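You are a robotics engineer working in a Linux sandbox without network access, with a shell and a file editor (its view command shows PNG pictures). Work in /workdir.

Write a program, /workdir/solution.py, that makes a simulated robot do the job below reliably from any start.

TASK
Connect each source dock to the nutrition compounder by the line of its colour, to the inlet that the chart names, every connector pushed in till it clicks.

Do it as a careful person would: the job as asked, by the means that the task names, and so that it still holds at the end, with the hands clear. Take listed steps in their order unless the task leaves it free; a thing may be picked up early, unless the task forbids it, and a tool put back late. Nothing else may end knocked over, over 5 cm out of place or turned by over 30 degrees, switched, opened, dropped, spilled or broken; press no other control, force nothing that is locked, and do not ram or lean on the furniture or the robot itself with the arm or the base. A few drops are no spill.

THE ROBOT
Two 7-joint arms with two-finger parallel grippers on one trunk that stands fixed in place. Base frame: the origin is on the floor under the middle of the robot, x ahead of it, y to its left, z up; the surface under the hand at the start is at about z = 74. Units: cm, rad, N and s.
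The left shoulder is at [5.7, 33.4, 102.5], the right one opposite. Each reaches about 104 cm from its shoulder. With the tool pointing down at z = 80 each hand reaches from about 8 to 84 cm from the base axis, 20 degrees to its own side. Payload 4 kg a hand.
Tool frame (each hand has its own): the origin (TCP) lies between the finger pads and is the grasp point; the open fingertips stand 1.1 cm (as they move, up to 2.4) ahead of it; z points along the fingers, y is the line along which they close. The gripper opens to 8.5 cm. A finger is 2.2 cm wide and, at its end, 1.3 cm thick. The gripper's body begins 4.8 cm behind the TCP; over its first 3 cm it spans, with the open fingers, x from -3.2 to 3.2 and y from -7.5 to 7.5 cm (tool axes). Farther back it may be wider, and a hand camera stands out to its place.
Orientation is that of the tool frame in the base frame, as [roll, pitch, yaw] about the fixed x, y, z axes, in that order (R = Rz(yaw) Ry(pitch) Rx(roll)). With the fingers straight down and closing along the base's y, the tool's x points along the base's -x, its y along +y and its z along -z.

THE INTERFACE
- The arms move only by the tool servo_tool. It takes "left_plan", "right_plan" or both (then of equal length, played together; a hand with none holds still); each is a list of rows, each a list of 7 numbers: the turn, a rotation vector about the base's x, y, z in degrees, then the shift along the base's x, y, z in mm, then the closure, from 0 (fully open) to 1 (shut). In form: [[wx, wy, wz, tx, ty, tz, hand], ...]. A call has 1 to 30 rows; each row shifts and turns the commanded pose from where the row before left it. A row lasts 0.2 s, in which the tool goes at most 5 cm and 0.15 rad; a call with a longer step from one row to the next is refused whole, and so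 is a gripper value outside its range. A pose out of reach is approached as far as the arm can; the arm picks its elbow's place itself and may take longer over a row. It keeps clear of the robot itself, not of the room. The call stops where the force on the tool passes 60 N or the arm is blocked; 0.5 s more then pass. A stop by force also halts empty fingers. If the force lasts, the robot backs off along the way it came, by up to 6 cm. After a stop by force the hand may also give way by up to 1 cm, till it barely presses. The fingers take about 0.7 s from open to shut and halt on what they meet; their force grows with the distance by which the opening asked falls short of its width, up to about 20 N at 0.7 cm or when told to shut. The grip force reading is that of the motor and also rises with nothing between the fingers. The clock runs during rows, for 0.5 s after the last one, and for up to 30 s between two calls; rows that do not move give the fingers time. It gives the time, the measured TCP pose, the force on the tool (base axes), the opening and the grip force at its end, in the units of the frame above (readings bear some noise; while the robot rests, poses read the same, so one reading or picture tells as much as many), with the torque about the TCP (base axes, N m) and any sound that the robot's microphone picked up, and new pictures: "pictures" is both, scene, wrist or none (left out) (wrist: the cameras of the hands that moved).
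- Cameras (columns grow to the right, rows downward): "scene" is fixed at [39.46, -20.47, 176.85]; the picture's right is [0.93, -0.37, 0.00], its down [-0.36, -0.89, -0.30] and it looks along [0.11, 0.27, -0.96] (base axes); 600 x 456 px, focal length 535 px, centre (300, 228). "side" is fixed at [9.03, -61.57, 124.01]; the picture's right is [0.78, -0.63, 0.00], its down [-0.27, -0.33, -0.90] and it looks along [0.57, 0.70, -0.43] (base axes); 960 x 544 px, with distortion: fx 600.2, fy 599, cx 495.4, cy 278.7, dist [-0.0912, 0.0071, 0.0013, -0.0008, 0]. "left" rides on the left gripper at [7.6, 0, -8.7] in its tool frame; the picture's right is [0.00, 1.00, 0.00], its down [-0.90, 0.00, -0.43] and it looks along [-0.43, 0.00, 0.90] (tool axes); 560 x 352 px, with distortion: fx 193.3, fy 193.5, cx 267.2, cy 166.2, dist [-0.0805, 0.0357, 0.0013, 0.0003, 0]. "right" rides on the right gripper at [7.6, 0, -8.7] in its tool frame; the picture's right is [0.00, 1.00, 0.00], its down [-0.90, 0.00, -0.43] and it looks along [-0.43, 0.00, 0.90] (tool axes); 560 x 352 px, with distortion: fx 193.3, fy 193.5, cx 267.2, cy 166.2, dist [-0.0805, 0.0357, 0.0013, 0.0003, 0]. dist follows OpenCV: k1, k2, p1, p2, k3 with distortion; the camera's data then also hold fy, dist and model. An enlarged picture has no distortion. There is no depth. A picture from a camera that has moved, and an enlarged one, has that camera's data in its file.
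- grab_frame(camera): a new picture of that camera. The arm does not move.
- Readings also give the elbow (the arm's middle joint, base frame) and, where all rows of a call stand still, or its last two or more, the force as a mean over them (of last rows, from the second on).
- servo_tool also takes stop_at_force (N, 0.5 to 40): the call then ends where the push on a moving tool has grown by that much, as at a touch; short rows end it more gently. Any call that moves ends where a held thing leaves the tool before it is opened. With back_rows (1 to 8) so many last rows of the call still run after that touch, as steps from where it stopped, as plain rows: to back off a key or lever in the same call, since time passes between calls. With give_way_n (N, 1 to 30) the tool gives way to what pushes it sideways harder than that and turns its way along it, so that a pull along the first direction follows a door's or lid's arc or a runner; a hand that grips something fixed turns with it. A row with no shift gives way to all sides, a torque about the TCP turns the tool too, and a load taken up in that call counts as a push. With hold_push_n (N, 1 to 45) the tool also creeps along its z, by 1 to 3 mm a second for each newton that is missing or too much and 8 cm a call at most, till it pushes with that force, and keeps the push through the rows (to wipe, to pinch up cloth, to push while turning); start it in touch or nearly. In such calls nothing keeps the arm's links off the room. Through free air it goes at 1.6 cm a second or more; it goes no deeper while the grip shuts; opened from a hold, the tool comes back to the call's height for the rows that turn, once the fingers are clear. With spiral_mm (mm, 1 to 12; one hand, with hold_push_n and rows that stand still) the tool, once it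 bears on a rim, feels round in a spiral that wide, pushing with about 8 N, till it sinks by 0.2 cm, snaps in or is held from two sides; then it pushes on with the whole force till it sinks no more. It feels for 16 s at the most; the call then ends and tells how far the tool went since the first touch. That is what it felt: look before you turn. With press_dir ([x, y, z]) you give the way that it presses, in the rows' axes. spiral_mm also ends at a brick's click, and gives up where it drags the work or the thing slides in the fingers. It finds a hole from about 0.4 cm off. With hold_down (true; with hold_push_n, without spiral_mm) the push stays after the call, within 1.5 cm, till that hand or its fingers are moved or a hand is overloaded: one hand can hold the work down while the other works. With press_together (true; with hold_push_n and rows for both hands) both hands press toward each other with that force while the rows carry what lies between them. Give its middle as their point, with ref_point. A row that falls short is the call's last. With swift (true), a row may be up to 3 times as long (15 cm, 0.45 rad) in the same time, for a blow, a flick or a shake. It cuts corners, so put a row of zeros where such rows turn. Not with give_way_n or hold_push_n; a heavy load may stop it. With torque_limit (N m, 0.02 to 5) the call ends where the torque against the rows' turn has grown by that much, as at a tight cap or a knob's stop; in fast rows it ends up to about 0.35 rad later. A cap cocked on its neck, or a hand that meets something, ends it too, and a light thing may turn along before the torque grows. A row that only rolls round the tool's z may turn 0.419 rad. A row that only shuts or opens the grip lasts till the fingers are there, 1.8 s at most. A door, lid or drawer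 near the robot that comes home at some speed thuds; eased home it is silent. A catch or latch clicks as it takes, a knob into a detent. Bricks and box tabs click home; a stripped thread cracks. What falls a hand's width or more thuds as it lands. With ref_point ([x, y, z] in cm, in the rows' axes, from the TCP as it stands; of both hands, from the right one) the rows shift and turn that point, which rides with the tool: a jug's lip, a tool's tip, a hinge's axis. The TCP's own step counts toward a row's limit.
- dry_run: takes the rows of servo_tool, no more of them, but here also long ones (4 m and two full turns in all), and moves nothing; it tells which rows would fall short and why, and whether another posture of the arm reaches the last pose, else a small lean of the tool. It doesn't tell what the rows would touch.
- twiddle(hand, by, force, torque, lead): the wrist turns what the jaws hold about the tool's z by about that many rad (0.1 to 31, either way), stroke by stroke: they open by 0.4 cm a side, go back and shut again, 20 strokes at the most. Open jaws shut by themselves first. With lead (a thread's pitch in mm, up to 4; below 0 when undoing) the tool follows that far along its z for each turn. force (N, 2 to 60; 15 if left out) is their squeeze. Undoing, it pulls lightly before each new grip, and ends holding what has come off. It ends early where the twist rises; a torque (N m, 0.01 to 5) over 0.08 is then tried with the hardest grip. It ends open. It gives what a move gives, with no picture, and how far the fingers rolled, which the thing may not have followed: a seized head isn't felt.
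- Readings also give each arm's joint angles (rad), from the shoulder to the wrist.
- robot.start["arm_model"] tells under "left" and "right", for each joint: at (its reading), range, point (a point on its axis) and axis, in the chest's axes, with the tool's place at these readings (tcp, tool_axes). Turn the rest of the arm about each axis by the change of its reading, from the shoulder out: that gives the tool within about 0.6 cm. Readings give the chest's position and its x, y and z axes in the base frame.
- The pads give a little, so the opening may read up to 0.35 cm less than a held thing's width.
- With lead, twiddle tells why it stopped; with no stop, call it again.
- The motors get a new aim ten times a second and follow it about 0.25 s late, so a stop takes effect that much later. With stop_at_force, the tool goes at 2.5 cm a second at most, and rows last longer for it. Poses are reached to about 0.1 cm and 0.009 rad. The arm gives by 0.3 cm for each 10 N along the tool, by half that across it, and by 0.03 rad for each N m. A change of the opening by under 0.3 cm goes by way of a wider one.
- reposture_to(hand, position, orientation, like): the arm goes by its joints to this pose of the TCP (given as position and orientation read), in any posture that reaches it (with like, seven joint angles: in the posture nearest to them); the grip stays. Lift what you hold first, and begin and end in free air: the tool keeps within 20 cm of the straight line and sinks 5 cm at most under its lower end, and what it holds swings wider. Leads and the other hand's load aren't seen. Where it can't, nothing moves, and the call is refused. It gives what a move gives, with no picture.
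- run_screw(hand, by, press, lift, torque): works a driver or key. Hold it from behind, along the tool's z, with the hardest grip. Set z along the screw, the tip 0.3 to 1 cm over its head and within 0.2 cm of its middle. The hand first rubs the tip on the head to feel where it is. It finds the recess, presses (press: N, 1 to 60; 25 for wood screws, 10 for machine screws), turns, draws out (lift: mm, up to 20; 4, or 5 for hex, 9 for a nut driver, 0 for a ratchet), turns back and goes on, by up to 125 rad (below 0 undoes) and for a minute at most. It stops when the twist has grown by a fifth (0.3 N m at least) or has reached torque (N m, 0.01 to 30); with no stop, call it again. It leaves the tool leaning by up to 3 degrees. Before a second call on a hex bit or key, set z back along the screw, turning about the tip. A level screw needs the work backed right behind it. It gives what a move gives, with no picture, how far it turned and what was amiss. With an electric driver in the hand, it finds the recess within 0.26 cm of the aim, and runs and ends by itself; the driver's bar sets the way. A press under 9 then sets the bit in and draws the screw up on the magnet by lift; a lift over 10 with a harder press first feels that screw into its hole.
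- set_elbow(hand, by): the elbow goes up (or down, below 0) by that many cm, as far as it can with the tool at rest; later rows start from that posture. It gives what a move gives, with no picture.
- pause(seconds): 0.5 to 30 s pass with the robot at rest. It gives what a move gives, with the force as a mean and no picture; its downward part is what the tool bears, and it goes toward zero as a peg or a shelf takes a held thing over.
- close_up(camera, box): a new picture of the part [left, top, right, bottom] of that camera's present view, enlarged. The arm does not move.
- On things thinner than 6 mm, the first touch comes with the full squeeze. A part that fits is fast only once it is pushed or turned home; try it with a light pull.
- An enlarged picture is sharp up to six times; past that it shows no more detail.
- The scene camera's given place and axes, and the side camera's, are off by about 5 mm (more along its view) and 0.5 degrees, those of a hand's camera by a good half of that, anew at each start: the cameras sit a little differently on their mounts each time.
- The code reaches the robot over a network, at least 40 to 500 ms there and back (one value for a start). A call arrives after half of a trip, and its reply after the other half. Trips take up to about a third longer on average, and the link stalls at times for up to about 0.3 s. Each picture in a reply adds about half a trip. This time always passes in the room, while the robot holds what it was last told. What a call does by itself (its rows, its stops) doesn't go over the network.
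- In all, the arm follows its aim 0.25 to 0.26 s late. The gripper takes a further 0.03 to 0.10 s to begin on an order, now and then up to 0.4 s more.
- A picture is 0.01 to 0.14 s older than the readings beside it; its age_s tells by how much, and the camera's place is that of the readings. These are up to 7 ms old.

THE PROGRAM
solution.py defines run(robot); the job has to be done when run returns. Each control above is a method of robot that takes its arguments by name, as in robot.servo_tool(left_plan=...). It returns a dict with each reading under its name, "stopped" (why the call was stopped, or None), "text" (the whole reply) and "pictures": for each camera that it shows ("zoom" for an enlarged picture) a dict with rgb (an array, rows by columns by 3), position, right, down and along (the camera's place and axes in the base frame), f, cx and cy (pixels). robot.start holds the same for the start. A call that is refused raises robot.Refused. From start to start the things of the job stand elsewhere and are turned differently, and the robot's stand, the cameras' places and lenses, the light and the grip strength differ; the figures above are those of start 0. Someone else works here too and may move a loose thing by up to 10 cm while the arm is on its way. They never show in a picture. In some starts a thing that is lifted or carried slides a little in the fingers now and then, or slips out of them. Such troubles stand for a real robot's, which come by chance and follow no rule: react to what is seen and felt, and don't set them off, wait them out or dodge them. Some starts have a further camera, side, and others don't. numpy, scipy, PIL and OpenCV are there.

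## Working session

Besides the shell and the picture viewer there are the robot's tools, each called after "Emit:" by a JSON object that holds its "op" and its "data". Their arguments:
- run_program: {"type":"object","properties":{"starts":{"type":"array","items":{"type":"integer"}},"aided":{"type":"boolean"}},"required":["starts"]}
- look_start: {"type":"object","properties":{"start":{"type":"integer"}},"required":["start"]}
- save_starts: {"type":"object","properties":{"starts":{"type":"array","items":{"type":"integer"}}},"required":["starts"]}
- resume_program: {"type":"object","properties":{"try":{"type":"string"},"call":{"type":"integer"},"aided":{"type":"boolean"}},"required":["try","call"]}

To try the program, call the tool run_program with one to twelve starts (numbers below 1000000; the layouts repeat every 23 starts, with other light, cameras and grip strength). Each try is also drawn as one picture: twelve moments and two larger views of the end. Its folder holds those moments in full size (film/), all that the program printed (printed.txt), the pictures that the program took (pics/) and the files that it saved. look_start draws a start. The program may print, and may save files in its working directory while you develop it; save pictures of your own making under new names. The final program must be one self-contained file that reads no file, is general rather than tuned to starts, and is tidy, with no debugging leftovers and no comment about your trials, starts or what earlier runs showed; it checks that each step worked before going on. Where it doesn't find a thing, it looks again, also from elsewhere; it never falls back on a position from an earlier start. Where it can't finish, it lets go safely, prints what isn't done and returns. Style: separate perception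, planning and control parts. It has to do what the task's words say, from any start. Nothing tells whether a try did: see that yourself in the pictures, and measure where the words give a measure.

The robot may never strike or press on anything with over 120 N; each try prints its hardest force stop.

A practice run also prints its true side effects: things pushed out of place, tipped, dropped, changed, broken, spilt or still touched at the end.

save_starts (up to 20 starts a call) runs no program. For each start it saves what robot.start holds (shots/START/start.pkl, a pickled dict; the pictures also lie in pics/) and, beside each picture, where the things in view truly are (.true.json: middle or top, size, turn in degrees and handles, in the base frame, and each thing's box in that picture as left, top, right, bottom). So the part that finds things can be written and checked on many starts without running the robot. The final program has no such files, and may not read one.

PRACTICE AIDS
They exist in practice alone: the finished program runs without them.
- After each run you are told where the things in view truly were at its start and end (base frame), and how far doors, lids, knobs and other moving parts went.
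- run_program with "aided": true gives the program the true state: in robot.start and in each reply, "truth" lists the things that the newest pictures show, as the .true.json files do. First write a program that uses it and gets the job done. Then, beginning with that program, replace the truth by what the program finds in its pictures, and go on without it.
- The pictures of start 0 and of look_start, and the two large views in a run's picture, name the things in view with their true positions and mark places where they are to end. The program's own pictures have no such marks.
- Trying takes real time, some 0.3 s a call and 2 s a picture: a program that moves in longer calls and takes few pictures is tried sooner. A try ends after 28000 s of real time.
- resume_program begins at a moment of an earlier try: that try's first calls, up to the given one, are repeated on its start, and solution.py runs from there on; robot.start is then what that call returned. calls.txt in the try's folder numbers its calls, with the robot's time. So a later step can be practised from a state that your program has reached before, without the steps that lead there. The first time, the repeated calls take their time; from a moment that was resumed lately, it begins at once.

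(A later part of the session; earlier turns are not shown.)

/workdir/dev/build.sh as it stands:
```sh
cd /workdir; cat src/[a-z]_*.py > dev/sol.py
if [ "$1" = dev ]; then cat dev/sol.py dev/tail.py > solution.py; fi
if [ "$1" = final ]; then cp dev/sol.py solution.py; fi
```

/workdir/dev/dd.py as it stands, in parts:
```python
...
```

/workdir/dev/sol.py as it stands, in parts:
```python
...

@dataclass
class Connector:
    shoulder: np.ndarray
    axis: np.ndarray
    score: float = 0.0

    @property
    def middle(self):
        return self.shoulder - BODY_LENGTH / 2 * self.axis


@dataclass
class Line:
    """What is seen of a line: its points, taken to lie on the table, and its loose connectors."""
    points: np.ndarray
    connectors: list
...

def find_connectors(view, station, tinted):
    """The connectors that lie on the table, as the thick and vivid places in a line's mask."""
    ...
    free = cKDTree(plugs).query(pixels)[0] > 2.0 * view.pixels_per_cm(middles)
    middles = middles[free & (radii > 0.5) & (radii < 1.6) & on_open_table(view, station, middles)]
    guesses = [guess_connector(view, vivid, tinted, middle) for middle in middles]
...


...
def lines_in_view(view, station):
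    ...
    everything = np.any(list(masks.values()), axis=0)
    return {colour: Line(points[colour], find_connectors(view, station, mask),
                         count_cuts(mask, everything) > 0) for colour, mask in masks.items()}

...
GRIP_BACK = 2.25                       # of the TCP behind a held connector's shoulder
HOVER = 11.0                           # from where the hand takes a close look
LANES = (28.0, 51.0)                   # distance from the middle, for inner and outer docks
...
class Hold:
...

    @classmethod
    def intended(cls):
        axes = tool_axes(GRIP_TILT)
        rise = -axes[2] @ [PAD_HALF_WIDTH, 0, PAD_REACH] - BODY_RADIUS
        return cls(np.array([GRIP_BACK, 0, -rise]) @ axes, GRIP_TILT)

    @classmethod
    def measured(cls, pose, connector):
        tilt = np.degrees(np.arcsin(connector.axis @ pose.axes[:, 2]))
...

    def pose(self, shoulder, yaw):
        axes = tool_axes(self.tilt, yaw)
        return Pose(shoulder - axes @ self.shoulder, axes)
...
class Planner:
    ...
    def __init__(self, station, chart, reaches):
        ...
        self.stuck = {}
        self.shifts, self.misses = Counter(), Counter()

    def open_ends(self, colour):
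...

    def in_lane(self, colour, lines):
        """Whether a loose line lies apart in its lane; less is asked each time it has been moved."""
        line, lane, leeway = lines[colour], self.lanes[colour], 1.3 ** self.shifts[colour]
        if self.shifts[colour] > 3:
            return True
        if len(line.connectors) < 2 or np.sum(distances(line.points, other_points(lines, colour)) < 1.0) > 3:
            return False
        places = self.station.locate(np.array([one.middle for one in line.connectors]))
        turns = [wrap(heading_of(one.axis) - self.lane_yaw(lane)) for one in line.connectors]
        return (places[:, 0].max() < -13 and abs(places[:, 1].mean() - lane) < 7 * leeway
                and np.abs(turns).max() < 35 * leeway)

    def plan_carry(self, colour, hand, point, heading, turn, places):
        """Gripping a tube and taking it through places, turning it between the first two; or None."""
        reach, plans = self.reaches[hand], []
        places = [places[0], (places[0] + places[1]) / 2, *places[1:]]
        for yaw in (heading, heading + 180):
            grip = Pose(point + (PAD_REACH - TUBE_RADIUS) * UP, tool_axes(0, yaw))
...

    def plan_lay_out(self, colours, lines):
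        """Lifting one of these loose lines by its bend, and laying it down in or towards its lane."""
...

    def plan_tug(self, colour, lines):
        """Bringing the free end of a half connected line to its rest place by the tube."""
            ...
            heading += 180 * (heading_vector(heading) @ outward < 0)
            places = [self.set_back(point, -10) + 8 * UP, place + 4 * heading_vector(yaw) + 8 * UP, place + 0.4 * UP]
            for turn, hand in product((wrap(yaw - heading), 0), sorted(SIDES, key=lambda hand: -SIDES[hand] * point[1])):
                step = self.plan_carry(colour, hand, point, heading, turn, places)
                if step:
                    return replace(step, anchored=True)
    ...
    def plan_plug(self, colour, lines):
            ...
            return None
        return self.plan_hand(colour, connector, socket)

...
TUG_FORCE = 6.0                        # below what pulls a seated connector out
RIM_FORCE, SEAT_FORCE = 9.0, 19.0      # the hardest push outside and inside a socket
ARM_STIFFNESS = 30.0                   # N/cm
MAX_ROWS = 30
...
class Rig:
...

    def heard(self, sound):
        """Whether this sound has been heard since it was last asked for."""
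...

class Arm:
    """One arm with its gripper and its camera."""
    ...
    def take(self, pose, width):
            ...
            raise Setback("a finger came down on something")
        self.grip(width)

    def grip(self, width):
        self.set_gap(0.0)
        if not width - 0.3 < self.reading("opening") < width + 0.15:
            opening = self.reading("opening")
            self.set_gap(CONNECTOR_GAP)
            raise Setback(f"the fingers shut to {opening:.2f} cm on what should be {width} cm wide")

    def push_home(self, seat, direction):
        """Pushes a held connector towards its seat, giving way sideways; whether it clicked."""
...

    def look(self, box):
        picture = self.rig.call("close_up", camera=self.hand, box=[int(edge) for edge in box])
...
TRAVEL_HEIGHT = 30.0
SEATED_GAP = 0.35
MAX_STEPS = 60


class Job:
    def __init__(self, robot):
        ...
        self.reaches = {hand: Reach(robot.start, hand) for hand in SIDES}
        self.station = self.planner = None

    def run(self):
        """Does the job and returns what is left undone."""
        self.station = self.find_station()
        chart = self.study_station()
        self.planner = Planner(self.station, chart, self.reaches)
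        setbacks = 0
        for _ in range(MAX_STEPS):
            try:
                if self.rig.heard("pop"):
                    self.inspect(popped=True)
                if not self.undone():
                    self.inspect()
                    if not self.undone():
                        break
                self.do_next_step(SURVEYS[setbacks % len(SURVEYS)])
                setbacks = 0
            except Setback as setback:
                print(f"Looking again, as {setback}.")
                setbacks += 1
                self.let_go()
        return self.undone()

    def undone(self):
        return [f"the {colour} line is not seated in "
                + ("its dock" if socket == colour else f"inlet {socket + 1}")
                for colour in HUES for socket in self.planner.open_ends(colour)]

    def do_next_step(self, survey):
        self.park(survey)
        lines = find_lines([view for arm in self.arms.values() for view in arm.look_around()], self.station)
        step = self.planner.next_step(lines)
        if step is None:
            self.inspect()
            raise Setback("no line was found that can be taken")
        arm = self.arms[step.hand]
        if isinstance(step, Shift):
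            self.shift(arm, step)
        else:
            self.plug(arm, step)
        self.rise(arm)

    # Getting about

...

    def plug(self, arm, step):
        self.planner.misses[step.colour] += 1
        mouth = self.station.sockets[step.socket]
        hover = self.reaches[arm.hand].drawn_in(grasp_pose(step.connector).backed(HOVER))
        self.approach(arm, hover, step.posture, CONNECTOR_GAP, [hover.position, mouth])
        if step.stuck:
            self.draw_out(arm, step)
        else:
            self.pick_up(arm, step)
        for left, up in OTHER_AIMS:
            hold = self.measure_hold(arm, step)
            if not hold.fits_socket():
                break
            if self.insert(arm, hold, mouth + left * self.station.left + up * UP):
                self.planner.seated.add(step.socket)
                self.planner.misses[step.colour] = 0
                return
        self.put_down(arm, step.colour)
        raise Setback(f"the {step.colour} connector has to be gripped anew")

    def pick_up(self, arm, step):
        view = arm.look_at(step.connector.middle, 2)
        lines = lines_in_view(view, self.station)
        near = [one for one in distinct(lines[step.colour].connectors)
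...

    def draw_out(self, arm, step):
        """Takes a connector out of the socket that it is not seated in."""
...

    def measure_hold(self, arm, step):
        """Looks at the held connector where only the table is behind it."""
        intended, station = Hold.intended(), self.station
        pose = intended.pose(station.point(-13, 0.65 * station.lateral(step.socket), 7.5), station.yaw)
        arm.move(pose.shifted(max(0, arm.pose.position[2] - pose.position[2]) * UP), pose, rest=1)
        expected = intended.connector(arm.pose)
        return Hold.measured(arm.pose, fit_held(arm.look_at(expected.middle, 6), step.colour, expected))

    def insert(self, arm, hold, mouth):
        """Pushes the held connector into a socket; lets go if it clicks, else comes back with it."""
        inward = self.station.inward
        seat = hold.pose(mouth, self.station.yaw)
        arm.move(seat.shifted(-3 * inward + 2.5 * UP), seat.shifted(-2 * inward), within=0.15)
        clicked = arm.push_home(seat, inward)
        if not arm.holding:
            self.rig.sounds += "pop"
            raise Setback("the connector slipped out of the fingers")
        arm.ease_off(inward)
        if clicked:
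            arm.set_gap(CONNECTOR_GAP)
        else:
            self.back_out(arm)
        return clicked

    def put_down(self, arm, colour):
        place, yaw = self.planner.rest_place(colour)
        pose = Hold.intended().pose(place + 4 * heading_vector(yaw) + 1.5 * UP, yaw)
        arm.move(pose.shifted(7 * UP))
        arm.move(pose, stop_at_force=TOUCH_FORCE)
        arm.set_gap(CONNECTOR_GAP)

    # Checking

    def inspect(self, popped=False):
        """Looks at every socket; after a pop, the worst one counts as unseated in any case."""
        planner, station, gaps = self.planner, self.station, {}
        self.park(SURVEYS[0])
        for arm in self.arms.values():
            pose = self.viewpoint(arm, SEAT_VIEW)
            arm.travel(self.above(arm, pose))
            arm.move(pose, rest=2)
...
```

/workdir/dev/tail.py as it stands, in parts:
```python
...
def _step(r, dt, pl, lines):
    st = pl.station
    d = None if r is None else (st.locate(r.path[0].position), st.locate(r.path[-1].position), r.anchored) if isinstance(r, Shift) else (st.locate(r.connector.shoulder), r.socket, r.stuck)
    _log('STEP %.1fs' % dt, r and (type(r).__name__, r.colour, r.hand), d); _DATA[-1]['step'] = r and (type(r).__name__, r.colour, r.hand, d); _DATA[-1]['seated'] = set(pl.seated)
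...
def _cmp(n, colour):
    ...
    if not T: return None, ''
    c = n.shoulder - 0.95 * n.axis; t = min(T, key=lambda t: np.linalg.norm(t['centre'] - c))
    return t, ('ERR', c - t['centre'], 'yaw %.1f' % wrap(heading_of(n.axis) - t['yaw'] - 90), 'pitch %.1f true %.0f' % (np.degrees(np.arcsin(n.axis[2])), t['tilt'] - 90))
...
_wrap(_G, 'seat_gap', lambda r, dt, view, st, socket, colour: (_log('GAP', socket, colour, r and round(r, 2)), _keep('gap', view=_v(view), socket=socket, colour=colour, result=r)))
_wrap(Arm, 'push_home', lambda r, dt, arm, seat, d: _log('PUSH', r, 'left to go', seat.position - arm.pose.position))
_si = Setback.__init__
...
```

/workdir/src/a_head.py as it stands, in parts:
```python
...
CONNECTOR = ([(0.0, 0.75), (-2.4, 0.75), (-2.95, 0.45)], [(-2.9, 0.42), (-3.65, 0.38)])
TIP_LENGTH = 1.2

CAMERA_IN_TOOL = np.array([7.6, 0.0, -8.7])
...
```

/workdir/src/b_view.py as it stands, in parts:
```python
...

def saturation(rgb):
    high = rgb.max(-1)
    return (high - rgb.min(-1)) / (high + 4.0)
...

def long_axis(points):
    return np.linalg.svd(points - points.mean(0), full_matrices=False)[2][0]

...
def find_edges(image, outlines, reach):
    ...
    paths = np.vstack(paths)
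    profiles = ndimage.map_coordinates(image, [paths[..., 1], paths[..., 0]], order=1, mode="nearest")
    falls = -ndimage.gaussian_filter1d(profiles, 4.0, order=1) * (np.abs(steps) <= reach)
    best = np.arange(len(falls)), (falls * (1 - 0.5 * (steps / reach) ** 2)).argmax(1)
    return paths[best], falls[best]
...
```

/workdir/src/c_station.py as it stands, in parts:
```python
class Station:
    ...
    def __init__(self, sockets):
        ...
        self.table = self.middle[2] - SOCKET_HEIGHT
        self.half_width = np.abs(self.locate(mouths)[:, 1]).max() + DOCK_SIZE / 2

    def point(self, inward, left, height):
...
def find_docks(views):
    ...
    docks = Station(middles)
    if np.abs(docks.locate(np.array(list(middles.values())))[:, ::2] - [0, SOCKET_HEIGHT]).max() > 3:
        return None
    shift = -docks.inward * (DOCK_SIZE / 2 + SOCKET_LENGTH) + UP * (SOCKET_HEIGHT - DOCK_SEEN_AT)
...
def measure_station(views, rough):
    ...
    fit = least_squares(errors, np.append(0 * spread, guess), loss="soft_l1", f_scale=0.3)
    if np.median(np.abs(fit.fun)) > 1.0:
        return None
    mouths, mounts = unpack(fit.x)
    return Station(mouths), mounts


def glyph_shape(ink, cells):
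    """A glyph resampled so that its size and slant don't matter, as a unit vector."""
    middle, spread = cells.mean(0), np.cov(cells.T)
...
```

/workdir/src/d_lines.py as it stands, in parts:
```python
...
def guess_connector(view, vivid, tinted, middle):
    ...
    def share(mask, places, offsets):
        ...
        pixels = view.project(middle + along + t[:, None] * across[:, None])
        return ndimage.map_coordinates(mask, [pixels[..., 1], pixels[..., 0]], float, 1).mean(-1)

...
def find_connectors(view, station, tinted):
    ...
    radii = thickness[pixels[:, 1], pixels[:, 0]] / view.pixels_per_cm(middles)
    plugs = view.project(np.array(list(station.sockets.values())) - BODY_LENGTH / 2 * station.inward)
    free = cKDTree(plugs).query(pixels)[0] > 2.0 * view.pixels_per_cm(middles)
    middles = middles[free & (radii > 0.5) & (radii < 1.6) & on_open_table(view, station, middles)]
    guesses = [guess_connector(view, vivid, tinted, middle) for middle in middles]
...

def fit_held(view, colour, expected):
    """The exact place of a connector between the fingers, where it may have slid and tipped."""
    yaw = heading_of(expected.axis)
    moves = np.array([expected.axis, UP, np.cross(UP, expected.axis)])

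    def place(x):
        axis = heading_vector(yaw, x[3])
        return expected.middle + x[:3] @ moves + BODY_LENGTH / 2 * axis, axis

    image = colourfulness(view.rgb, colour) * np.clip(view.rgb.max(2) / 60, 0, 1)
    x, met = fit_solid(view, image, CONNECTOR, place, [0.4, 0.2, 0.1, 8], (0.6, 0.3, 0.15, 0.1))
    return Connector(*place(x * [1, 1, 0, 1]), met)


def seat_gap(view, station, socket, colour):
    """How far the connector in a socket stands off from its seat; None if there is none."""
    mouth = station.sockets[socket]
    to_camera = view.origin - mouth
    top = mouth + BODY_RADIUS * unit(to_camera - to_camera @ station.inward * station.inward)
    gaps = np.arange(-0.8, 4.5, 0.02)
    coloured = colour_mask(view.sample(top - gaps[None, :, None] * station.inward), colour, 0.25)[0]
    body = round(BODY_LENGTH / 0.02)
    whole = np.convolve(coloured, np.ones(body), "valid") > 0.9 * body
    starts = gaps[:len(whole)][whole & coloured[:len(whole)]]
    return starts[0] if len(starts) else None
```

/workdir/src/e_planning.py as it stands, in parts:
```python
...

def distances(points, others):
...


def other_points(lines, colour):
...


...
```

```bash
cd /workdir && python - <<'E'
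def sub(p,a,b):
    s=open(p).read(); assert s.count(a)==1,(p,a,s.count(a)); open(p,'w').write(s.replace(a,b))
def between(p,a,b,new):
    s=open(p).read(); i=s.index(a); j=s.index(b,i) if b else len(s); open(p,'w').write(s[:i]+new+s[j:])
# station sanity
p='src/c_station.py'
sub(p,"""        self.half_width = np.abs(self.locate(mouths)[:, 1]).max() + DOCK_SIZE / 2
""","""        places = self.locate(mouths)
        self.half_width = np.abs(places[:, 1]).max() + DOCK_SIZE / 2
        self.unevenness = np.abs(places[:, ::2] - [0, SOCKET_HEIGHT]).max()
""")
sub(p,"""    if np.abs(docks.locate(np.array(list(middles.values())))[:, ::2] - [0, SOCKET_HEIGHT]).max() > 3:
""","""    if docks.unevenness > 3:
""")
sub(p,"""    if np.median(np.abs(fit.fun)) > 1.0:
        return None
    mouths, mounts = unpack(fit.x)
    return Station(mouths), mounts
""","""    mouths, mounts = unpack(fit.x)
    station = Station(mouths)
    if np.median(np.abs(fit.fun)) > 1.0 or station.unevenness > 0.5:
        return None
    return station, mounts
""")
# lines
p='src/d_lines.py'
sub(p,"""    plugs = view.project(np.array(list(station.sockets.values())) - BODY_LENGTH / 2 * station.inward)
    free = cKDTree(plugs).query(pixels)[0] > 2.0 * view.pixels_per_cm(middles)
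""","""    plugs = view.project(np.array([mouth - back * station.inward
                                   for mouth in station.sockets.values() for back in range(5)]))
    free = distances(pixels, plugs) > 1.3 * view.pixels_per_cm(middles)
""")
between(p,"def fit_held(","def seat_gap(",'''def fit_held(view, colour, expected):
    """The exact place of a connector between the fingers, where it may have slid and tipped.
    It is found by those of its rims that the fingers leave in view."""
    chroma = np.ptp(view.rgb, axis=2) * colour_mask(view.rgb, colour, 0.0)
    chroma = ndimage.gaussian_filter(chroma, 1.2) / (np.percentile(chroma, 97) + 1e-6)
    left = np.cross(UP, expected.axis)
    moves = np.array([expected.axis, UP, left])
    along, radius, angle = np.array([(s, r, np.radians(side * a)) for s, r, angles in HELD_RIMS
                                     for a in angles for side in (-1, 1)]).T[..., None]

    def rate(middle, reach, steps):
        """A grid of changes (slide, rise, shift, pitch), their likelihood and the best contrast."""
        changes = middle + np.array(list(product(*map(np.linspace, -reach, reach, steps))))
        pitch = np.radians(changes[:, None, 3:])
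        axes = np.cos(pitch) * expected.axis + np.sin(pitch) * UP
        centres = expected.middle + changes[:, None, :3] @ moves + (along + BODY_LENGTH / 2) * axes
        outward = np.cos(angle) * np.cross(axes, left) + np.sin(angle) * left
        pixels = view.project(np.array([centres + (radius + e) * outward for e in (-0.06, 0.06)]))
        inside, outside = pick(chroma, pixels).mean(-1)
        best = max((inside - outside).max(), 1e-6)
        unusual = np.log1p((changes / [0.4, 0.25, 0.1, 8]) ** 2).sum(1)
        return changes, 64 * (inside - outside) / best - 4 * unusual, best

    changes, likelihood, _ = rate([-0.3, 0, 0, 0], np.array([1.3, 0.7, 0.08, 24]), (27, 15, 3, 17))
    changes, likelihood, contrast = rate(changes[likelihood.argmax()],
                                         np.array([0.4, 0.25, 0.08, 4]), (17, 21, 5, 9))
    slide, rise, _, pitch = np.average(changes, 0, np.exp(likelihood - likelihood.max()))
    axis = heading_vector(heading_of(expected.axis), pitch)
    middle = expected.middle + slide * expected.axis + rise * UP
    return Connector(middle + BODY_LENGTH / 2 * axis, axis, contrast)


''')
between(p,"def seat_gap(",None,'''def seat_gap(view, station, socket, colour):
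    """How far the connector in a socket stands off from its seat; None if there is none."""
    mouth = station.sockets[socket]
    to_camera = view.origin - mouth
    top = mouth + BODY_RADIUS * unit(to_camera - to_camera @ station.inward * station.inward)
    gaps = np.arange(-0.8, 4.5, 0.02)
    coloured = colour_mask(view.sample(top - gaps[None, :, None] * station.inward), colour, 0.25)[0]
    ahead = np.lib.stride_tricks.sliding_window_view(coloured, round(BODY_LENGTH / 0.02))
    starts = np.flatnonzero(ahead[:, :12].all(1) & (ahead.mean(1) > 0.7))
    bare = np.flatnonzero(~coloured[:60])
    starts = starts[starts > bare[0]] if len(bare) else starts
    return gaps[starts[0]] if len(starts) else None

''')
sub(p,"        return ndimage.map_coordinates(mask, [pixels[..., 1], pixels[..., 0]], float, 1).mean(-1)","        return pick(mask, pixels).mean(-1)")
p='src/b_view.py'
sub(p,"""    profiles = ndimage.map_coordinates(image, [paths[..., 1], paths[..., 0]], order=1, mode="nearest")
    falls = -ndimage.gaussian_filter1d(profiles, 4.0, order=1) * (np.abs(steps) <= reach)
""","""    falls = -ndimage.gaussian_filter1d(pick(image, paths), 4.0, order=1) * (np.abs(steps) <= reach)
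""")
sub(p,"def saturation(rgb):\n",'''def pick(image, pixels):
    """The values of a one-channel image between its pixels."""
    return ndimage.map_coordinates(image, [pixels[..., 1], pixels[..., 0]], float, 1, "nearest")


def saturation(rgb):
''')
sub(p,"def long_axis(points):\n",'''def distances(points, others):
    """From each point to the nearest of the others."""
    return cKDTree(others).query(points)[0] if len(others) else np.full(len(points), np.inf)


def long_axis(points):
''')
p='src/a_head.py'
sub(p,"TIP_LENGTH = 1.2\n","""# The rims seen of a held connector as (place along the axis, radius, angles from the top).
HELD_RIMS = ((-0.03, 0.75, range(5, 75, 10)), (-2.4, 0.75, range(95, 140, 10)),
             (-3.3, 0.4, [90]), (-3.6, 0.38, [90, 110]))
""")
p='src/e_planning.py'
between(p,"def distances(","def other_points(","")
E
sh dev/build.sh; cat > dev/t13.py <<'E'
from t10 import *
t=time.time(); ev(fit_held,True); print((time.time()-t)/len(H))
for r in ('013_start0','013_start13'):
    st=Station(kind(r,'cal')[-1]['sockets'])
    print([(d['socket'],round(d['result'],2),round(seat_gap(View(*d['view']),st,d['socket'],d['colour']),2)) for d in kind(r,'gap')])
    for d in kind(r,'lines'):
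        L=find_lines([View(*v) for v in d['views']],st)
        print([len(l.connectors) for l in L.values()],[len(l[1]) for l in d['lines'].values()],end=' | ')
    print()
E
cd dev; python t13.py
```

```text
[[  0.01  -0.6    0.06  -0.33   0.07   0.12  -0.11   0.1    0.    -0.11  -0.02  -0.03  -0.08  -0.05  -0.07  -0.13  -0.12  -0.16   0.03  -0.14]
 [  0.01   0.44  -0.02   0.27  -0.15  -0.11  -0.     0.06   0.03   0.03   0.     0.07  -0.01   0.04   0.11  -0.06   0.04   0.01   0.01   0.1 ]
 [ -0.04 -10.28   0.07  -1.68   1.2    0.84  -0.53   0.15  -0.98  -0.37  -0.55  -0.55   0.06  -0.34  -0.22   1.09   0.89   1.84  -0.88  -0.97]
 [  0.74   0.3    0.72   0.37   0.7    0.67   0.71   0.69   0.72   0.71   0.71   0.72   0.79   0.66   0.74   0.77   0.79   0.74   0.75   0.72]]
   median [-0.06  0.02 -0.28  0.72] sd [0.16 0.12 2.38 0.12] max [ 0.6   0.44 10.28  0.79]
1.0751013040542603
[('red', np.float64(-0.06), np.float64(-0.06)), (1, np.float64(-0.02), np.float64(-0.02)), ('yellow', np.float64(-0.08), np.float64(-0.08)), (0, np.float64(0.04), np.float64(0.04)), (2, np.float64(-0.02), np.float64(-0.02)), ('green', np.float64(-0.04), np.float64(-0.04)), (3, np.float64(0.04), np.float64(0.04)), ('blue', np.float64(-0.02), np.float64(-0.02))]
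[2, 2, 2, 2] [2, 2, 2, 2] | [2, 2, 2, 2] [2, 2, 2, 2] | [2, 2, 2, 2] [2, 2, 2, 2] | [2, 2, 2, 2] [2, 2, 2, 2] | [2, 2, 2, 2] [2, 2, 2, 2] | [2, 2, 2, 2] [2, 2, 2, 2] | [2, 2, 2, 2] [2, 2, 2, 2] | [2, 2, 2, 2] [2, 2, 2, 2] | [2, 2, 2, 2] [2, 2, 2, 2] | [2, 2, 2, 2] [2, 2, 2, 2] | [2, 2, 1, 2] [2, 2, 1, 2] | [2, 2, 0, 2] [2, 2, 0, 2] | [1, 2, 0, 2] [1, 2, 0, 2] | [0, 2, 0, 2] [0, 2, 0, 2] | [0, 2, 0, 1] [0, 2, 0, 1] | [0, 2, 0, 0] [0, 2, 0, 0] | [0, 2, 0, 0] [0, 2, 0, 0] | 
[('red', np.float64(-0.06), np.float64(-0.06)), (1, np.float64(0.04), np.float64(0.04)), ('yellow', np.float64(-0.12), np.float64(-0.12)), (0, np.float64(0.14), np.float64(0.14)), (2, np.float64(-0.06), np.float64(-0.06)), ('green', np.float64(0.04), np.float64(0.04)), (3, np.float64(-0.02), np.float64(-0.02)), ('blue', np.float64(0.04), np.float64(0.04))]
[2, 2, 2, 2] [2, 2, 2, 2] | [2, 2, 2, 2] [2, 2, 2, 2] | [2, 2, 2, 2] [2, 2, 2, 2] | [2, 2, 2, 2] [2, 2, 2, 2] | [2, 2, 2, 2] [2, 2, 2, 2] | [2, 2, 1, 2] [2, 2, 1, 2] | [2, 2, 0, 2] [2, 2, 0, 2] | [1, 2, 0, 2] [1, 2, 0, 2] | [0, 2, 0, 2] [0, 2, 0, 2] | [0, 1, 0, 2] [0, 2, 0, 2] | [0, 1, 0, 2] [0, 1, 0, 2] | [0, 0, 0, 1] [0, 0, 0, 1] | 
```

```bash
cd /workdir/dev && cat > t14.py <<'E'
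from dd import *
r='013_start0'
st=Station(kind(r,'cal')[-1]['sockets'])
d=kind(r,'lines')[-1]; V=[View(*v) for v in d['views']]
ims=[]
for v in V:
    L=lines_in_view(v,st); im=v.picture['rgb'].copy()
    for c,l in L.items():
        for n in l.connectors:
            print(v.hand,c,st.locate(n.middle),n.score)
            a,b=v.project(np.array([n.shoulder,n.shoulder-4*n.axis])).astype(int); cv2.line(im,tuple(a),tuple(b),(255,0,255),1); cv2.circle(im,tuple(a),3,(255,0,255),1)
    ims.append(im)
sheet(ims,2,size=(760,476))
E
python t14.py
```

```text
left yellow [-23.57  26.33   0.75] 1.4612304479955738
left yellow [-23.5   26.37   0.75] 1.4550571895707916
right yellow [-23.36  25.25   0.75] 0.9975384369257494
right yellow [-1.42  6.97  0.75] 0.9220175823059215
right yellow [-1.1   7.07  0.75] 0.9453125470321762
```

View /workdir/dev/m.png

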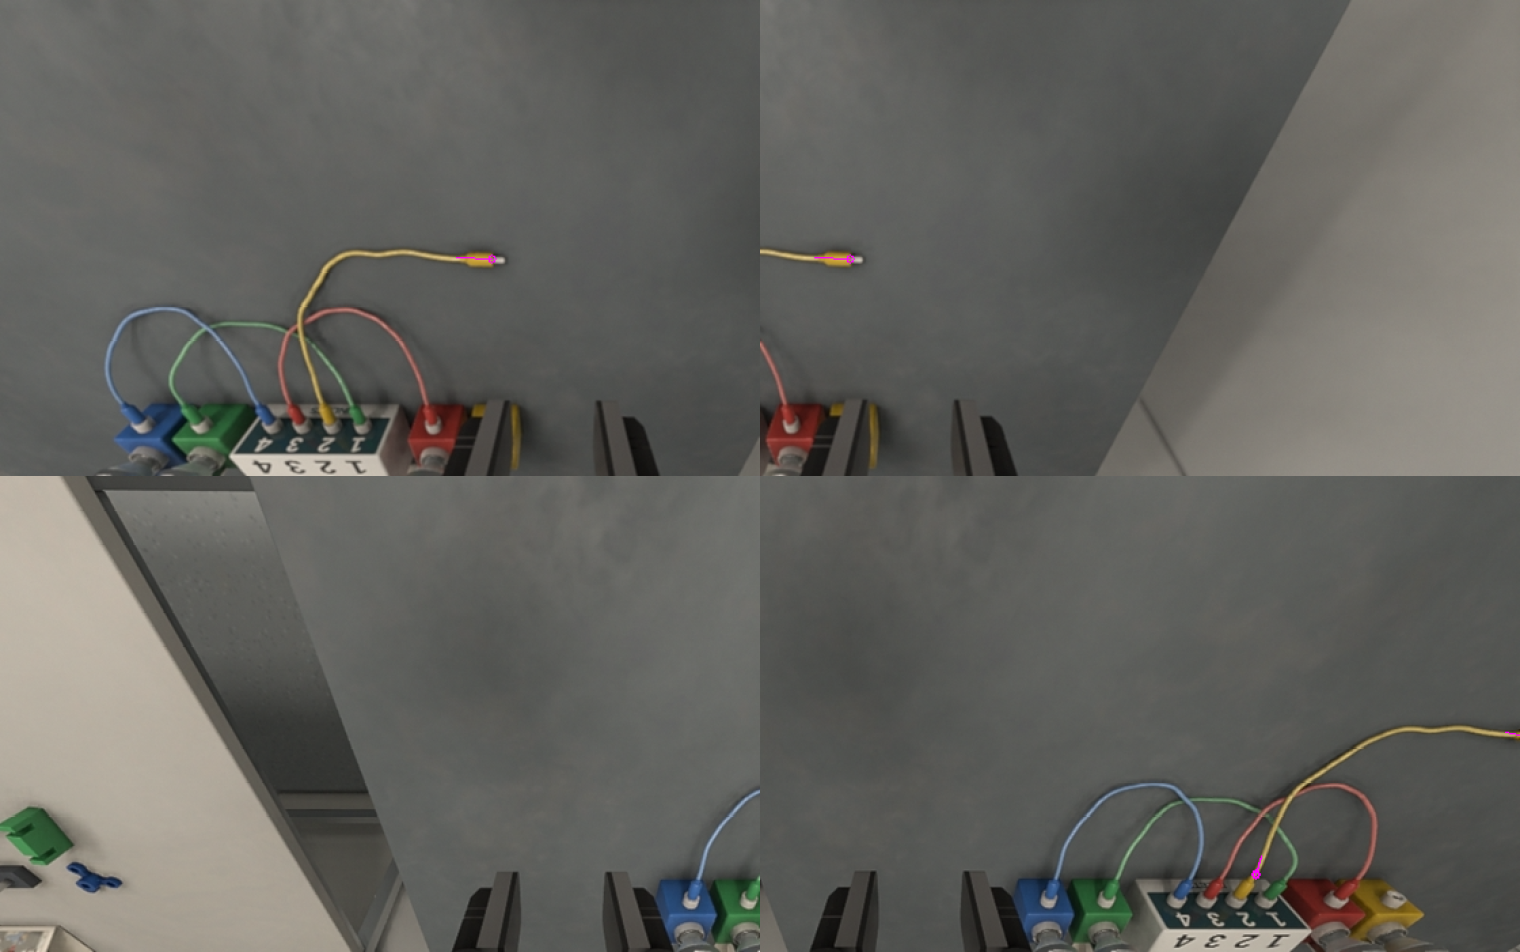

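```bash
cd /workdir && cat > dev/ed.py <<'E'
def sub(p,a,b):
    p='/workdir/src/'+p; s=open(p).read(); assert s.count(a)==1,(p,a,s.count(a)); open(p,'w').write(s.replace(a,b))
def between(p,a,b,new):
    p='/workdir/src/'+p; s=open(p).read(); i=s.index(a); j=s.index(b,i) if b else len(s); open(p,'w').write(s[:i]+new+s[j:])
E
cd dev && python - <<'E'
from ed import *
p='d_lines.py'
sub(p,"def find_connectors(view, station, tinted):","def find_connectors(view, station, colour, tinted):")
sub(p,"find_connectors(view, station, mask)","find_connectors(view, station, colour, mask)")
between(p,"    plugs = view.project(np.array([mouth - back","    middles = middles[free","""    plugs = np.array([[mouth - back * station.inward for back in range(1, 8)]
                      for mouth in station.sockets.values()])
    plugs = plugs[colour_mask(view.sample(plugs), colour, 0.25)[:, 1]].reshape(-1, 3)
    free = distances(pixels, view.project(plugs)) > 1.3 * view.pixels_per_cm(middles)
""")

p='e_planning.py'
sub(p,'''    def pose(self, shoulder, yaw):
''','''    @classmethod
    def from_behind(cls):
        """With the fingers on the tube and against the connector's back."""
        axes = tool_axes(GRIP_TILT)
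        return cls(np.array([PRESS_BACK, 0, -1.25]) @ axes, GRIP_TILT)

    def pose(self, shoulder, yaw):
''')
sub(p,"HOVER = 11.0 ","PRESS_BACK = 4.8                       # the same, when it is pushed from behind\nHOVER = 11.0 ")
between(p,"@dataclass\nclass Plug:","def other_points(",'''@dataclass
class Plug:
    """Taking a connector from the table and seating it."""
    colour: str
    hand: str
    posture: np.ndarray
    connector: Connector
    socket: object


class Reseat(Plug):
    """Seating a connector that stands in its socket without having clicked."""


''')
sub(p,"""        self.shifts, self.misses = Counter(), Counter()
""","""        self.begun = set()
        self.shifts, self.misses, self.presses = Counter(), Counter(), Counter()
""")
between(p,"    def in_lane(","    def plan_carry(",'''    def in_lane(self, colour, lines):
        """Whether a loose line lies apart in its lane; less is asked once it has been handled."""
        line, lane = lines[colour], self.lanes[colour]
        if self.shifts[colour] > 3:
            return True
        touching = distances(line.points, other_points(lines, colour)) < 1.0
        if len(line.connectors) < 2 or touching.sum() > 3:
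            return False
        if colour in self.begun:
            return True
        places = self.station.locate(np.array([one.middle for one in line.connectors]))
        turns = [wrap(heading_of(one.axis) - self.lane_yaw(lane)) for one in line.connectors]
        most_offset, most_turn = (14, 100) if self.shifts[colour] else (7, 35)
        return (places[:, 0].max() < -13 and abs(places[:, 1].mean() - lane) < most_offset
                and np.abs(turns).max() < most_turn)

''')
between(p,"        return self.plan_hand(colour, connector, socket)",None,'''        return self.plan_hand(Plug, colour, connector, socket)

    def plan_reseat(self, colour, socket):
        shoulder = self.station.sockets[socket] - self.stuck[socket] * self.station.inward
        return self.plan_hand(Reseat, colour, Connector(shoulder, self.station.inward), socket)

    def plan_hand(self, kind, colour, connector, socket):
        """A step of this kind for the hand that does it with most ease, or None."""
        seat = Connector(self.station.sockets[socket], self.station.inward)
        halfway = Connector((connector.shoulder + seat.shoulder) / 2, connector.axis + seat.axis)
        path = [grasp_pose(one) for one in (connector, halfway, seat)]
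        ways = {hand: reach.follow(path) for hand, reach in self.reaches.items()}
        hand = max(filter(ways.get, ways), key=lambda hand: ways[hand][1], default=None)
        return hand and kind(colour, hand, ways[hand][0], connector, socket)

''')
between(p,"    def plan_lay_out(","    def plan_tug(",'''    def lay_out_choices(self, colour, lines):
        """Grips near a line's bend and places to take it to, as (cost, lateral, point, heading)."""
        line, lane = lines[colour], self.lanes[colour]
        ends = [one.middle for one in line.connectors] or [self.station.middle]

        def wish(points):
            to_ends = distances(points, ends)
            return to_ends.max() - to_ends

        grips = tube_grips(lines, colour, wish)
        others = self.station.locate(other_points(lines, colour))
        for lateral in (lane, *np.sign(lane) * np.array([12, 0, -12])):
            crowded = np.sum((others[:, 0] < -18) & (np.abs(others[:, 1] - lateral) < 9)) > 10
            cost = 5 * line.covered + 8 * crowded + abs(lateral - lane) / 3 + 2 * self.shifts[colour]
            yield from ((cost + grip[0], lateral, *grip[1:]) for grip in grips)

    def plan_lay_out(self, colours, lines):
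        """Lifting one of these loose lines by its bend and laying it down in or towards its lane."""
        choices = [(*choice, colour) for colour in colours
                   for choice in self.lay_out_choices(colour, lines)]
        for _, lateral, point, heading, colour in sorted(choices, key=lambda choice: choice[0]):
            yaw, bend = self.lane_yaw(lateral), self.station.point(LANE_END, lateral, 0)
            lifted = self.set_back(point + 0.8 * (lines[colour].points.mean(0) - point)) + HANG * UP
            descent = [bend + (HANG - 1.5) * (1 - np.sin(angle)) * heading_vector(yaw)
                       + (HANG * np.cos(angle) + 0.4) * UP
                       for angle in np.radians([0, 25, 50, 70, 90])]
            turn = wrap(2 * (yaw + 90 - heading)) / 2
            for hand in nearer_first(bend):
                top = Pose(descent[0] + PAD_REACH * UP, tool_axes(0, 90 * SIDES[hand]))
                if self.reaches[hand].posture(top, EASY_POSTURE) is None:
                    continue
                step = self.plan_carry(colour, hand, point, heading, turn, [lifted, *descent])
                if step:
                    return step
        return None

''')
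sub(p,"""            places = [self.set_back(point, -10) + 8 * UP, place + 4 * heading_vector(yaw) + 8 * UP, place + 0.4 * UP]
            for turn, hand in product((wrap(yaw - heading), 0), sorted(SIDES, key=lambda hand: -SIDES[hand] * point[1])):
""","""            places = [self.set_back(point, -10) + 8 * UP, place + 4 * heading_vector(yaw) + 8 * UP,
                      place + 0.4 * UP]
            for turn, hand in product((wrap(yaw - heading), 0), nearer_first(point)):
""")
sub(p,"def other_points(",'''def nearer_first(point):
    return sorted(SIDES, key=lambda hand: -SIDES[hand] * point[1])


def other_points(''')

p='f_control.py'
between(p,"RIM_FORCE, SEAT_FORCE","ARM_STIFFNESS","""RIM_FORCE = 9.0                        # the hardest push on a connector outside its socket,
GRIP_FORCE = 15.0                      # in it,
PRESS_FORCE = 25.0                     # and from behind
ENTERED = 0.8                          # nearer to its seat than this, a connector is in the socket
""")
between(p,"    def heard(self, sound):","class Arm:",'''    def times_heard(self, sound):
        return self.sounds.count(sound)


''')
between(p,"    def push_home(","    def look(self",'''    def push_home(self, seat, direction, enough):
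        """Pushes towards a seat, giving way sideways, till there is a click or till
        enough(short, resistance) holds; then eases off. Returns the last of those two."""
        clicks = self.rig.times_heard("snap")
        for _ in range(30):
            way, turn = self.pose.way_to(seat)
            force = self.reading("ft_force")
            short, resistance = way @ direction, -force @ direction
            if self.rig.times_heard("snap") > clicks:
                self.play([self.row(0.15 * direction), self.row()])
                break
            if enough(short, resistance) or not self.holding:
                break
            sideways = way + force / ARM_STIFFNESS
            sideways -= sideways @ direction * direction
            advance = 0.3 if short > 1.4 and resistance < 2 else 0.18
            self.play([self.row(sideways + advance * direction, 0.7 * turn), self.row(), self.row()])
        push = -self.reading("ft_force") @ direction
        self.play([self.row(-np.clip(push / 22, 0, 0.7) * direction)])
        return short, resistance

''')

p='g_job.py'
sub(p,"SEATED_GAP = 0.35\nMAX_STEPS = 60\n","""SEATED_GAP = 0.25                      # the catch sits further out than this
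CLEAR_CONTRAST = 0.45                  # of a held connector's rims, if it is well seen
MAX_STEPS, MAX_SETBACKS = 70, 9
""")
between(p,"        self.station = self.planner = None","    def undone(",'''        self.station = self.planner = None
        self.unsure = False
        self.pops_checked = 0

    def run(self):
        """Does the job and returns what is left undone."""
        self.station = self.find_station()
        chart = self.study_station()
        self.planner = Planner(self.station, chart, self.reaches)
        setbacks = 0
        for _ in range(MAX_STEPS):
            try:
                if self.unsure or self.popped() or not self.undone():
                    self.inspect()
                if not self.undone():
                    break
                self.do_next_step(SURVEYS[setbacks % len(SURVEYS)])
                setbacks = 0
            except Setback as setback:
                print(f"Looking again, as {setback}.")
                self.let_go()
                setbacks += 1
                if setbacks == MAX_SETBACKS:
                    break
        return self.undone()

    def popped(self):
        """Whether a connector has been heard coming out since the last inspection."""
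        return self.rig.times_heard("pop") > self.pops_checked

''')
between(p,"        if step is None:","    # Getting about",'''        if step is None:
            self.unsure = True
            raise Setback("no line was found that can be taken")
        arm = self.arms[step.hand]
        {Shift: self.shift, Plug: self.plug, Reseat: self.reseat}[type(step)](arm, step)
        self.rise(arm)

''')
between(p,"    def plug(self","    def pick_up(",'''    def plug(self, arm, step):
        self.planner.misses[step.colour] += 1
        self.pick_up(arm, step)
        self.planner.begun.add(step.colour)
        for left, up in OTHER_AIMS:
            hold = self.measure_hold(arm, step)
            if hold is None:
                break
            if self.insert(arm, step, hold, left * self.station.left + up * UP):
                self.planner.misses[step.colour] = 0
                return
        self.put_down(arm, step.colour)
        raise Setback(f"the {step.colour} connector has to be gripped anew")

    def hover_over(self, arm, step):
        hover = self.reaches[arm.hand].drawn_in(grasp_pose(step.connector).backed(HOVER))
        mouth = self.station.sockets[step.socket]
        self.approach(arm, hover, step.posture, CONNECTOR_GAP, [hover.position, mouth])

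''')
sub(p,"""    def pick_up(self, arm, step):
""","""    def pick_up(self, arm, step):
        self.hover_over(arm, step)
""")
between(p,"    def draw_out(","    def put_down(",'''    def measure_hold(self, arm, step):
        """Looks at the held connector where only the table is behind it; None if it sits badly."""
        intended, station = Hold.intended(), self.station
        pose = intended.pose(station.point(-13, 0.65 * station.lateral(step.socket), 7.5), station.yaw)
        arm.move(pose.shifted(max(0, arm.pose.position[2] - pose.position[2]) * UP), pose, rest=1)
        expected = intended.connector(arm.pose)
        view = arm.look_at(expected.middle - 0.5 * expected.axis, 4.5)
        connector = fit_held(view, step.colour, expected)
        hold = Hold.measured(arm.pose, connector)
        return hold if connector.score > CLEAR_CONTRAST and hold.fits_socket() else None

    def insert(self, arm, step, hold, aim):
        """Seats the held connector and lets go; False if it met the rim and is still in the hand."""
        inward, clicks = self.station.inward, self.rig.times_heard("snap")
        seat = hold.pose(self.station.sockets[step.socket] + aim, self.station.yaw)
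        arm.move(seat.shifted(-3 * inward + 2.5 * UP), seat.shifted(-2 * inward), within=0.15)

        def enough(short, resistance):
            return short < -0.2 or resistance > (GRIP_FORCE if short < ENTERED else RIM_FORCE)

        self.unsure = True
        short, _ = arm.push_home(seat, inward, enough)
        if self.rig.times_heard("snap") > clicks:
            self.let_seated(arm, step)
        elif not arm.holding:
            raise Setback(f"the {step.colour} connector slipped out of the fingers")
        elif short < ENTERED:
            self.press(arm, step, max(short, 0.4))
        else:
            self.back_out(arm)
        self.unsure = False
        return step.socket in self.planner.seated

    def press(self, arm, step, gap):
        """Pushes a connector home from behind, where it cannot slide through the fingers."""
        inward, clicks = self.station.inward, self.rig.times_heard("snap")
        seat = Hold.from_behind().pose(self.station.sockets[step.socket], self.station.yaw)
        self.planner.presses[step.socket] += 1
        for room in (0.55, 1.2):
            arm.set_gap(CONNECTOR_GAP)
            arm.move(seat.shifted(-(gap + room) * inward), within=0.15)
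            arm.set_gap(0.0)
            if arm.reading("opening") < BODY_RADIUS:
                break
        arm.check_grip(2 * TUBE_RADIUS)
        short, resistance = arm.push_home(seat, inward, lambda short, resistance:
                                          short < -0.6 or resistance > PRESS_FORCE)
        at_its_stop = resistance > PRESS_FORCE and short < SEATED_GAP
        if self.rig.times_heard("snap") == clicks and not at_its_stop:
            raise Setback(f"the {step.colour} connector did not click")
        self.let_seated(arm, step)

    def let_seated(self, arm, step):
        self.planner.seated.add(step.socket)
        arm.set_gap(CONNECTOR_GAP)

    def reseat(self, arm, step):
        """Presses a connector that stands in its socket, or takes it out if that has not helped."""
        pose = grasp_pose(step.connector)
        self.unsure = True
        self.hover_over(arm, step)
        arm.move(pose.backed(4), within=0.15)
        arm.move(pose, stop_at_force=TOUCH_FORCE)
        gap = self.planner.stuck.pop(step.socket)
        if self.planner.presses[step.socket] % 3 < 2:
            self.press(arm, step, gap)
        else:
            self.planner.presses[step.socket] += 1
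            arm.set_gap(0.0)
            arm.check_grip(2 * BODY_RADIUS)
            self.back_out(arm)
            self.put_down(arm, step.colour)
        self.unsure = False

    def back_out(self, arm):
        out = arm.pose.shifted(-3 * self.station.inward)
        arm.move(out, out.shifted(2.5 * UP))

''')
between(p,"    def inspect(","def run(",'''    def inspect(self):
        """Looks at every socket; after a pop, the worst one counts as unseated in any case."""
        planner, gaps = self.planner, {}
        self.park(SURVEYS[0])
        for arm in self.arms.values():
            gaps.update(self.measure_gaps(arm))
        most = SEATED_GAP if self.popped() else 2 * SEATED_GAP
        seated = {socket for socket in planner.seated if gaps.get(socket, np.inf) < most}
        if self.popped() and seated and seated == planner.seated == gaps.keys():
            seated.remove(max(seated, key=gaps.get))
        planner.seated = seated
        planner.stuck = {socket: max(gap, 0) for socket, gap in gaps.items() if socket not in seated}
        self.unsure, self.pops_checked = False, self.rig.times_heard("pop")

    def measure_gaps(self, arm):
        """How far each connector in a socket on this hand's side stands off from its seat."""
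        station, gaps = self.station, {}
        ends = [(socket, colour) for colour in HUES for socket in self.planner.ends[colour]
                if arm.side * station.lateral(socket) > 0]
        for change in OTHER_PLACES:
            pose = self.viewpoint(arm, SEAT_VIEW, change)
            arm.travel(self.above(arm, pose))
            arm.move(pose, rest=2)
            view = arm.look_at(station.point(0, arm.side * SEAT_VIEW[1], SOCKET_HEIGHT), 2.5)
            arm.move(self.above(arm, pose))
            for socket, colour in ends:
                gap = seat_gap(view, station, socket, colour)
                if gap is not None:
                    gaps[socket] = min(gap, gaps.get(socket, gap))
            if all(gaps.get(socket, np.inf) < SEATED_GAP for socket, _ in ends
                   if socket in self.planner.seated):
                break
        self.park_arm(arm, SURVEYS[0])
        return gaps


''')
p='f_control.py'
between(p,"        self.grip(width)\n","            opening = self.reading",'''        self.set_gap(0.0)
        self.check_grip(width)

    def check_grip(self, width):
        if not width - 0.3 < self.reading("opening") < width + 0.15:
''')
E
cd .. && python - <<'E'
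p='dev/tail.py'; s=open(p).read()
s=s.replace("0.95 * n.axis","0.9 * n.axis").replace("r.socket, r.stuck)","r.socket)").replace("lambda r, dt, arm, seat, d: _log('PUSH', r,","lambda r, dt, arm, seat, d, e: _log('PUSH', np.array(r), 'snaps', arm.rig.times_heard('snap'), 'grip', arm.reading('grasp_force'),")
open(p,'w').write(s)
E
sh dev/build.sh dev; python -m pyflakes dev/sol.py; cd dev; python t14.py
```

```text
left yellow [-23.57  26.33   0.75] 1.4612304479955738
left yellow [-23.5   26.37   0.75] 1.4550571895707916
right yellow [-23.36  25.25   0.75] 0.9975384369257494
python3.13: No module named pyflakes
```

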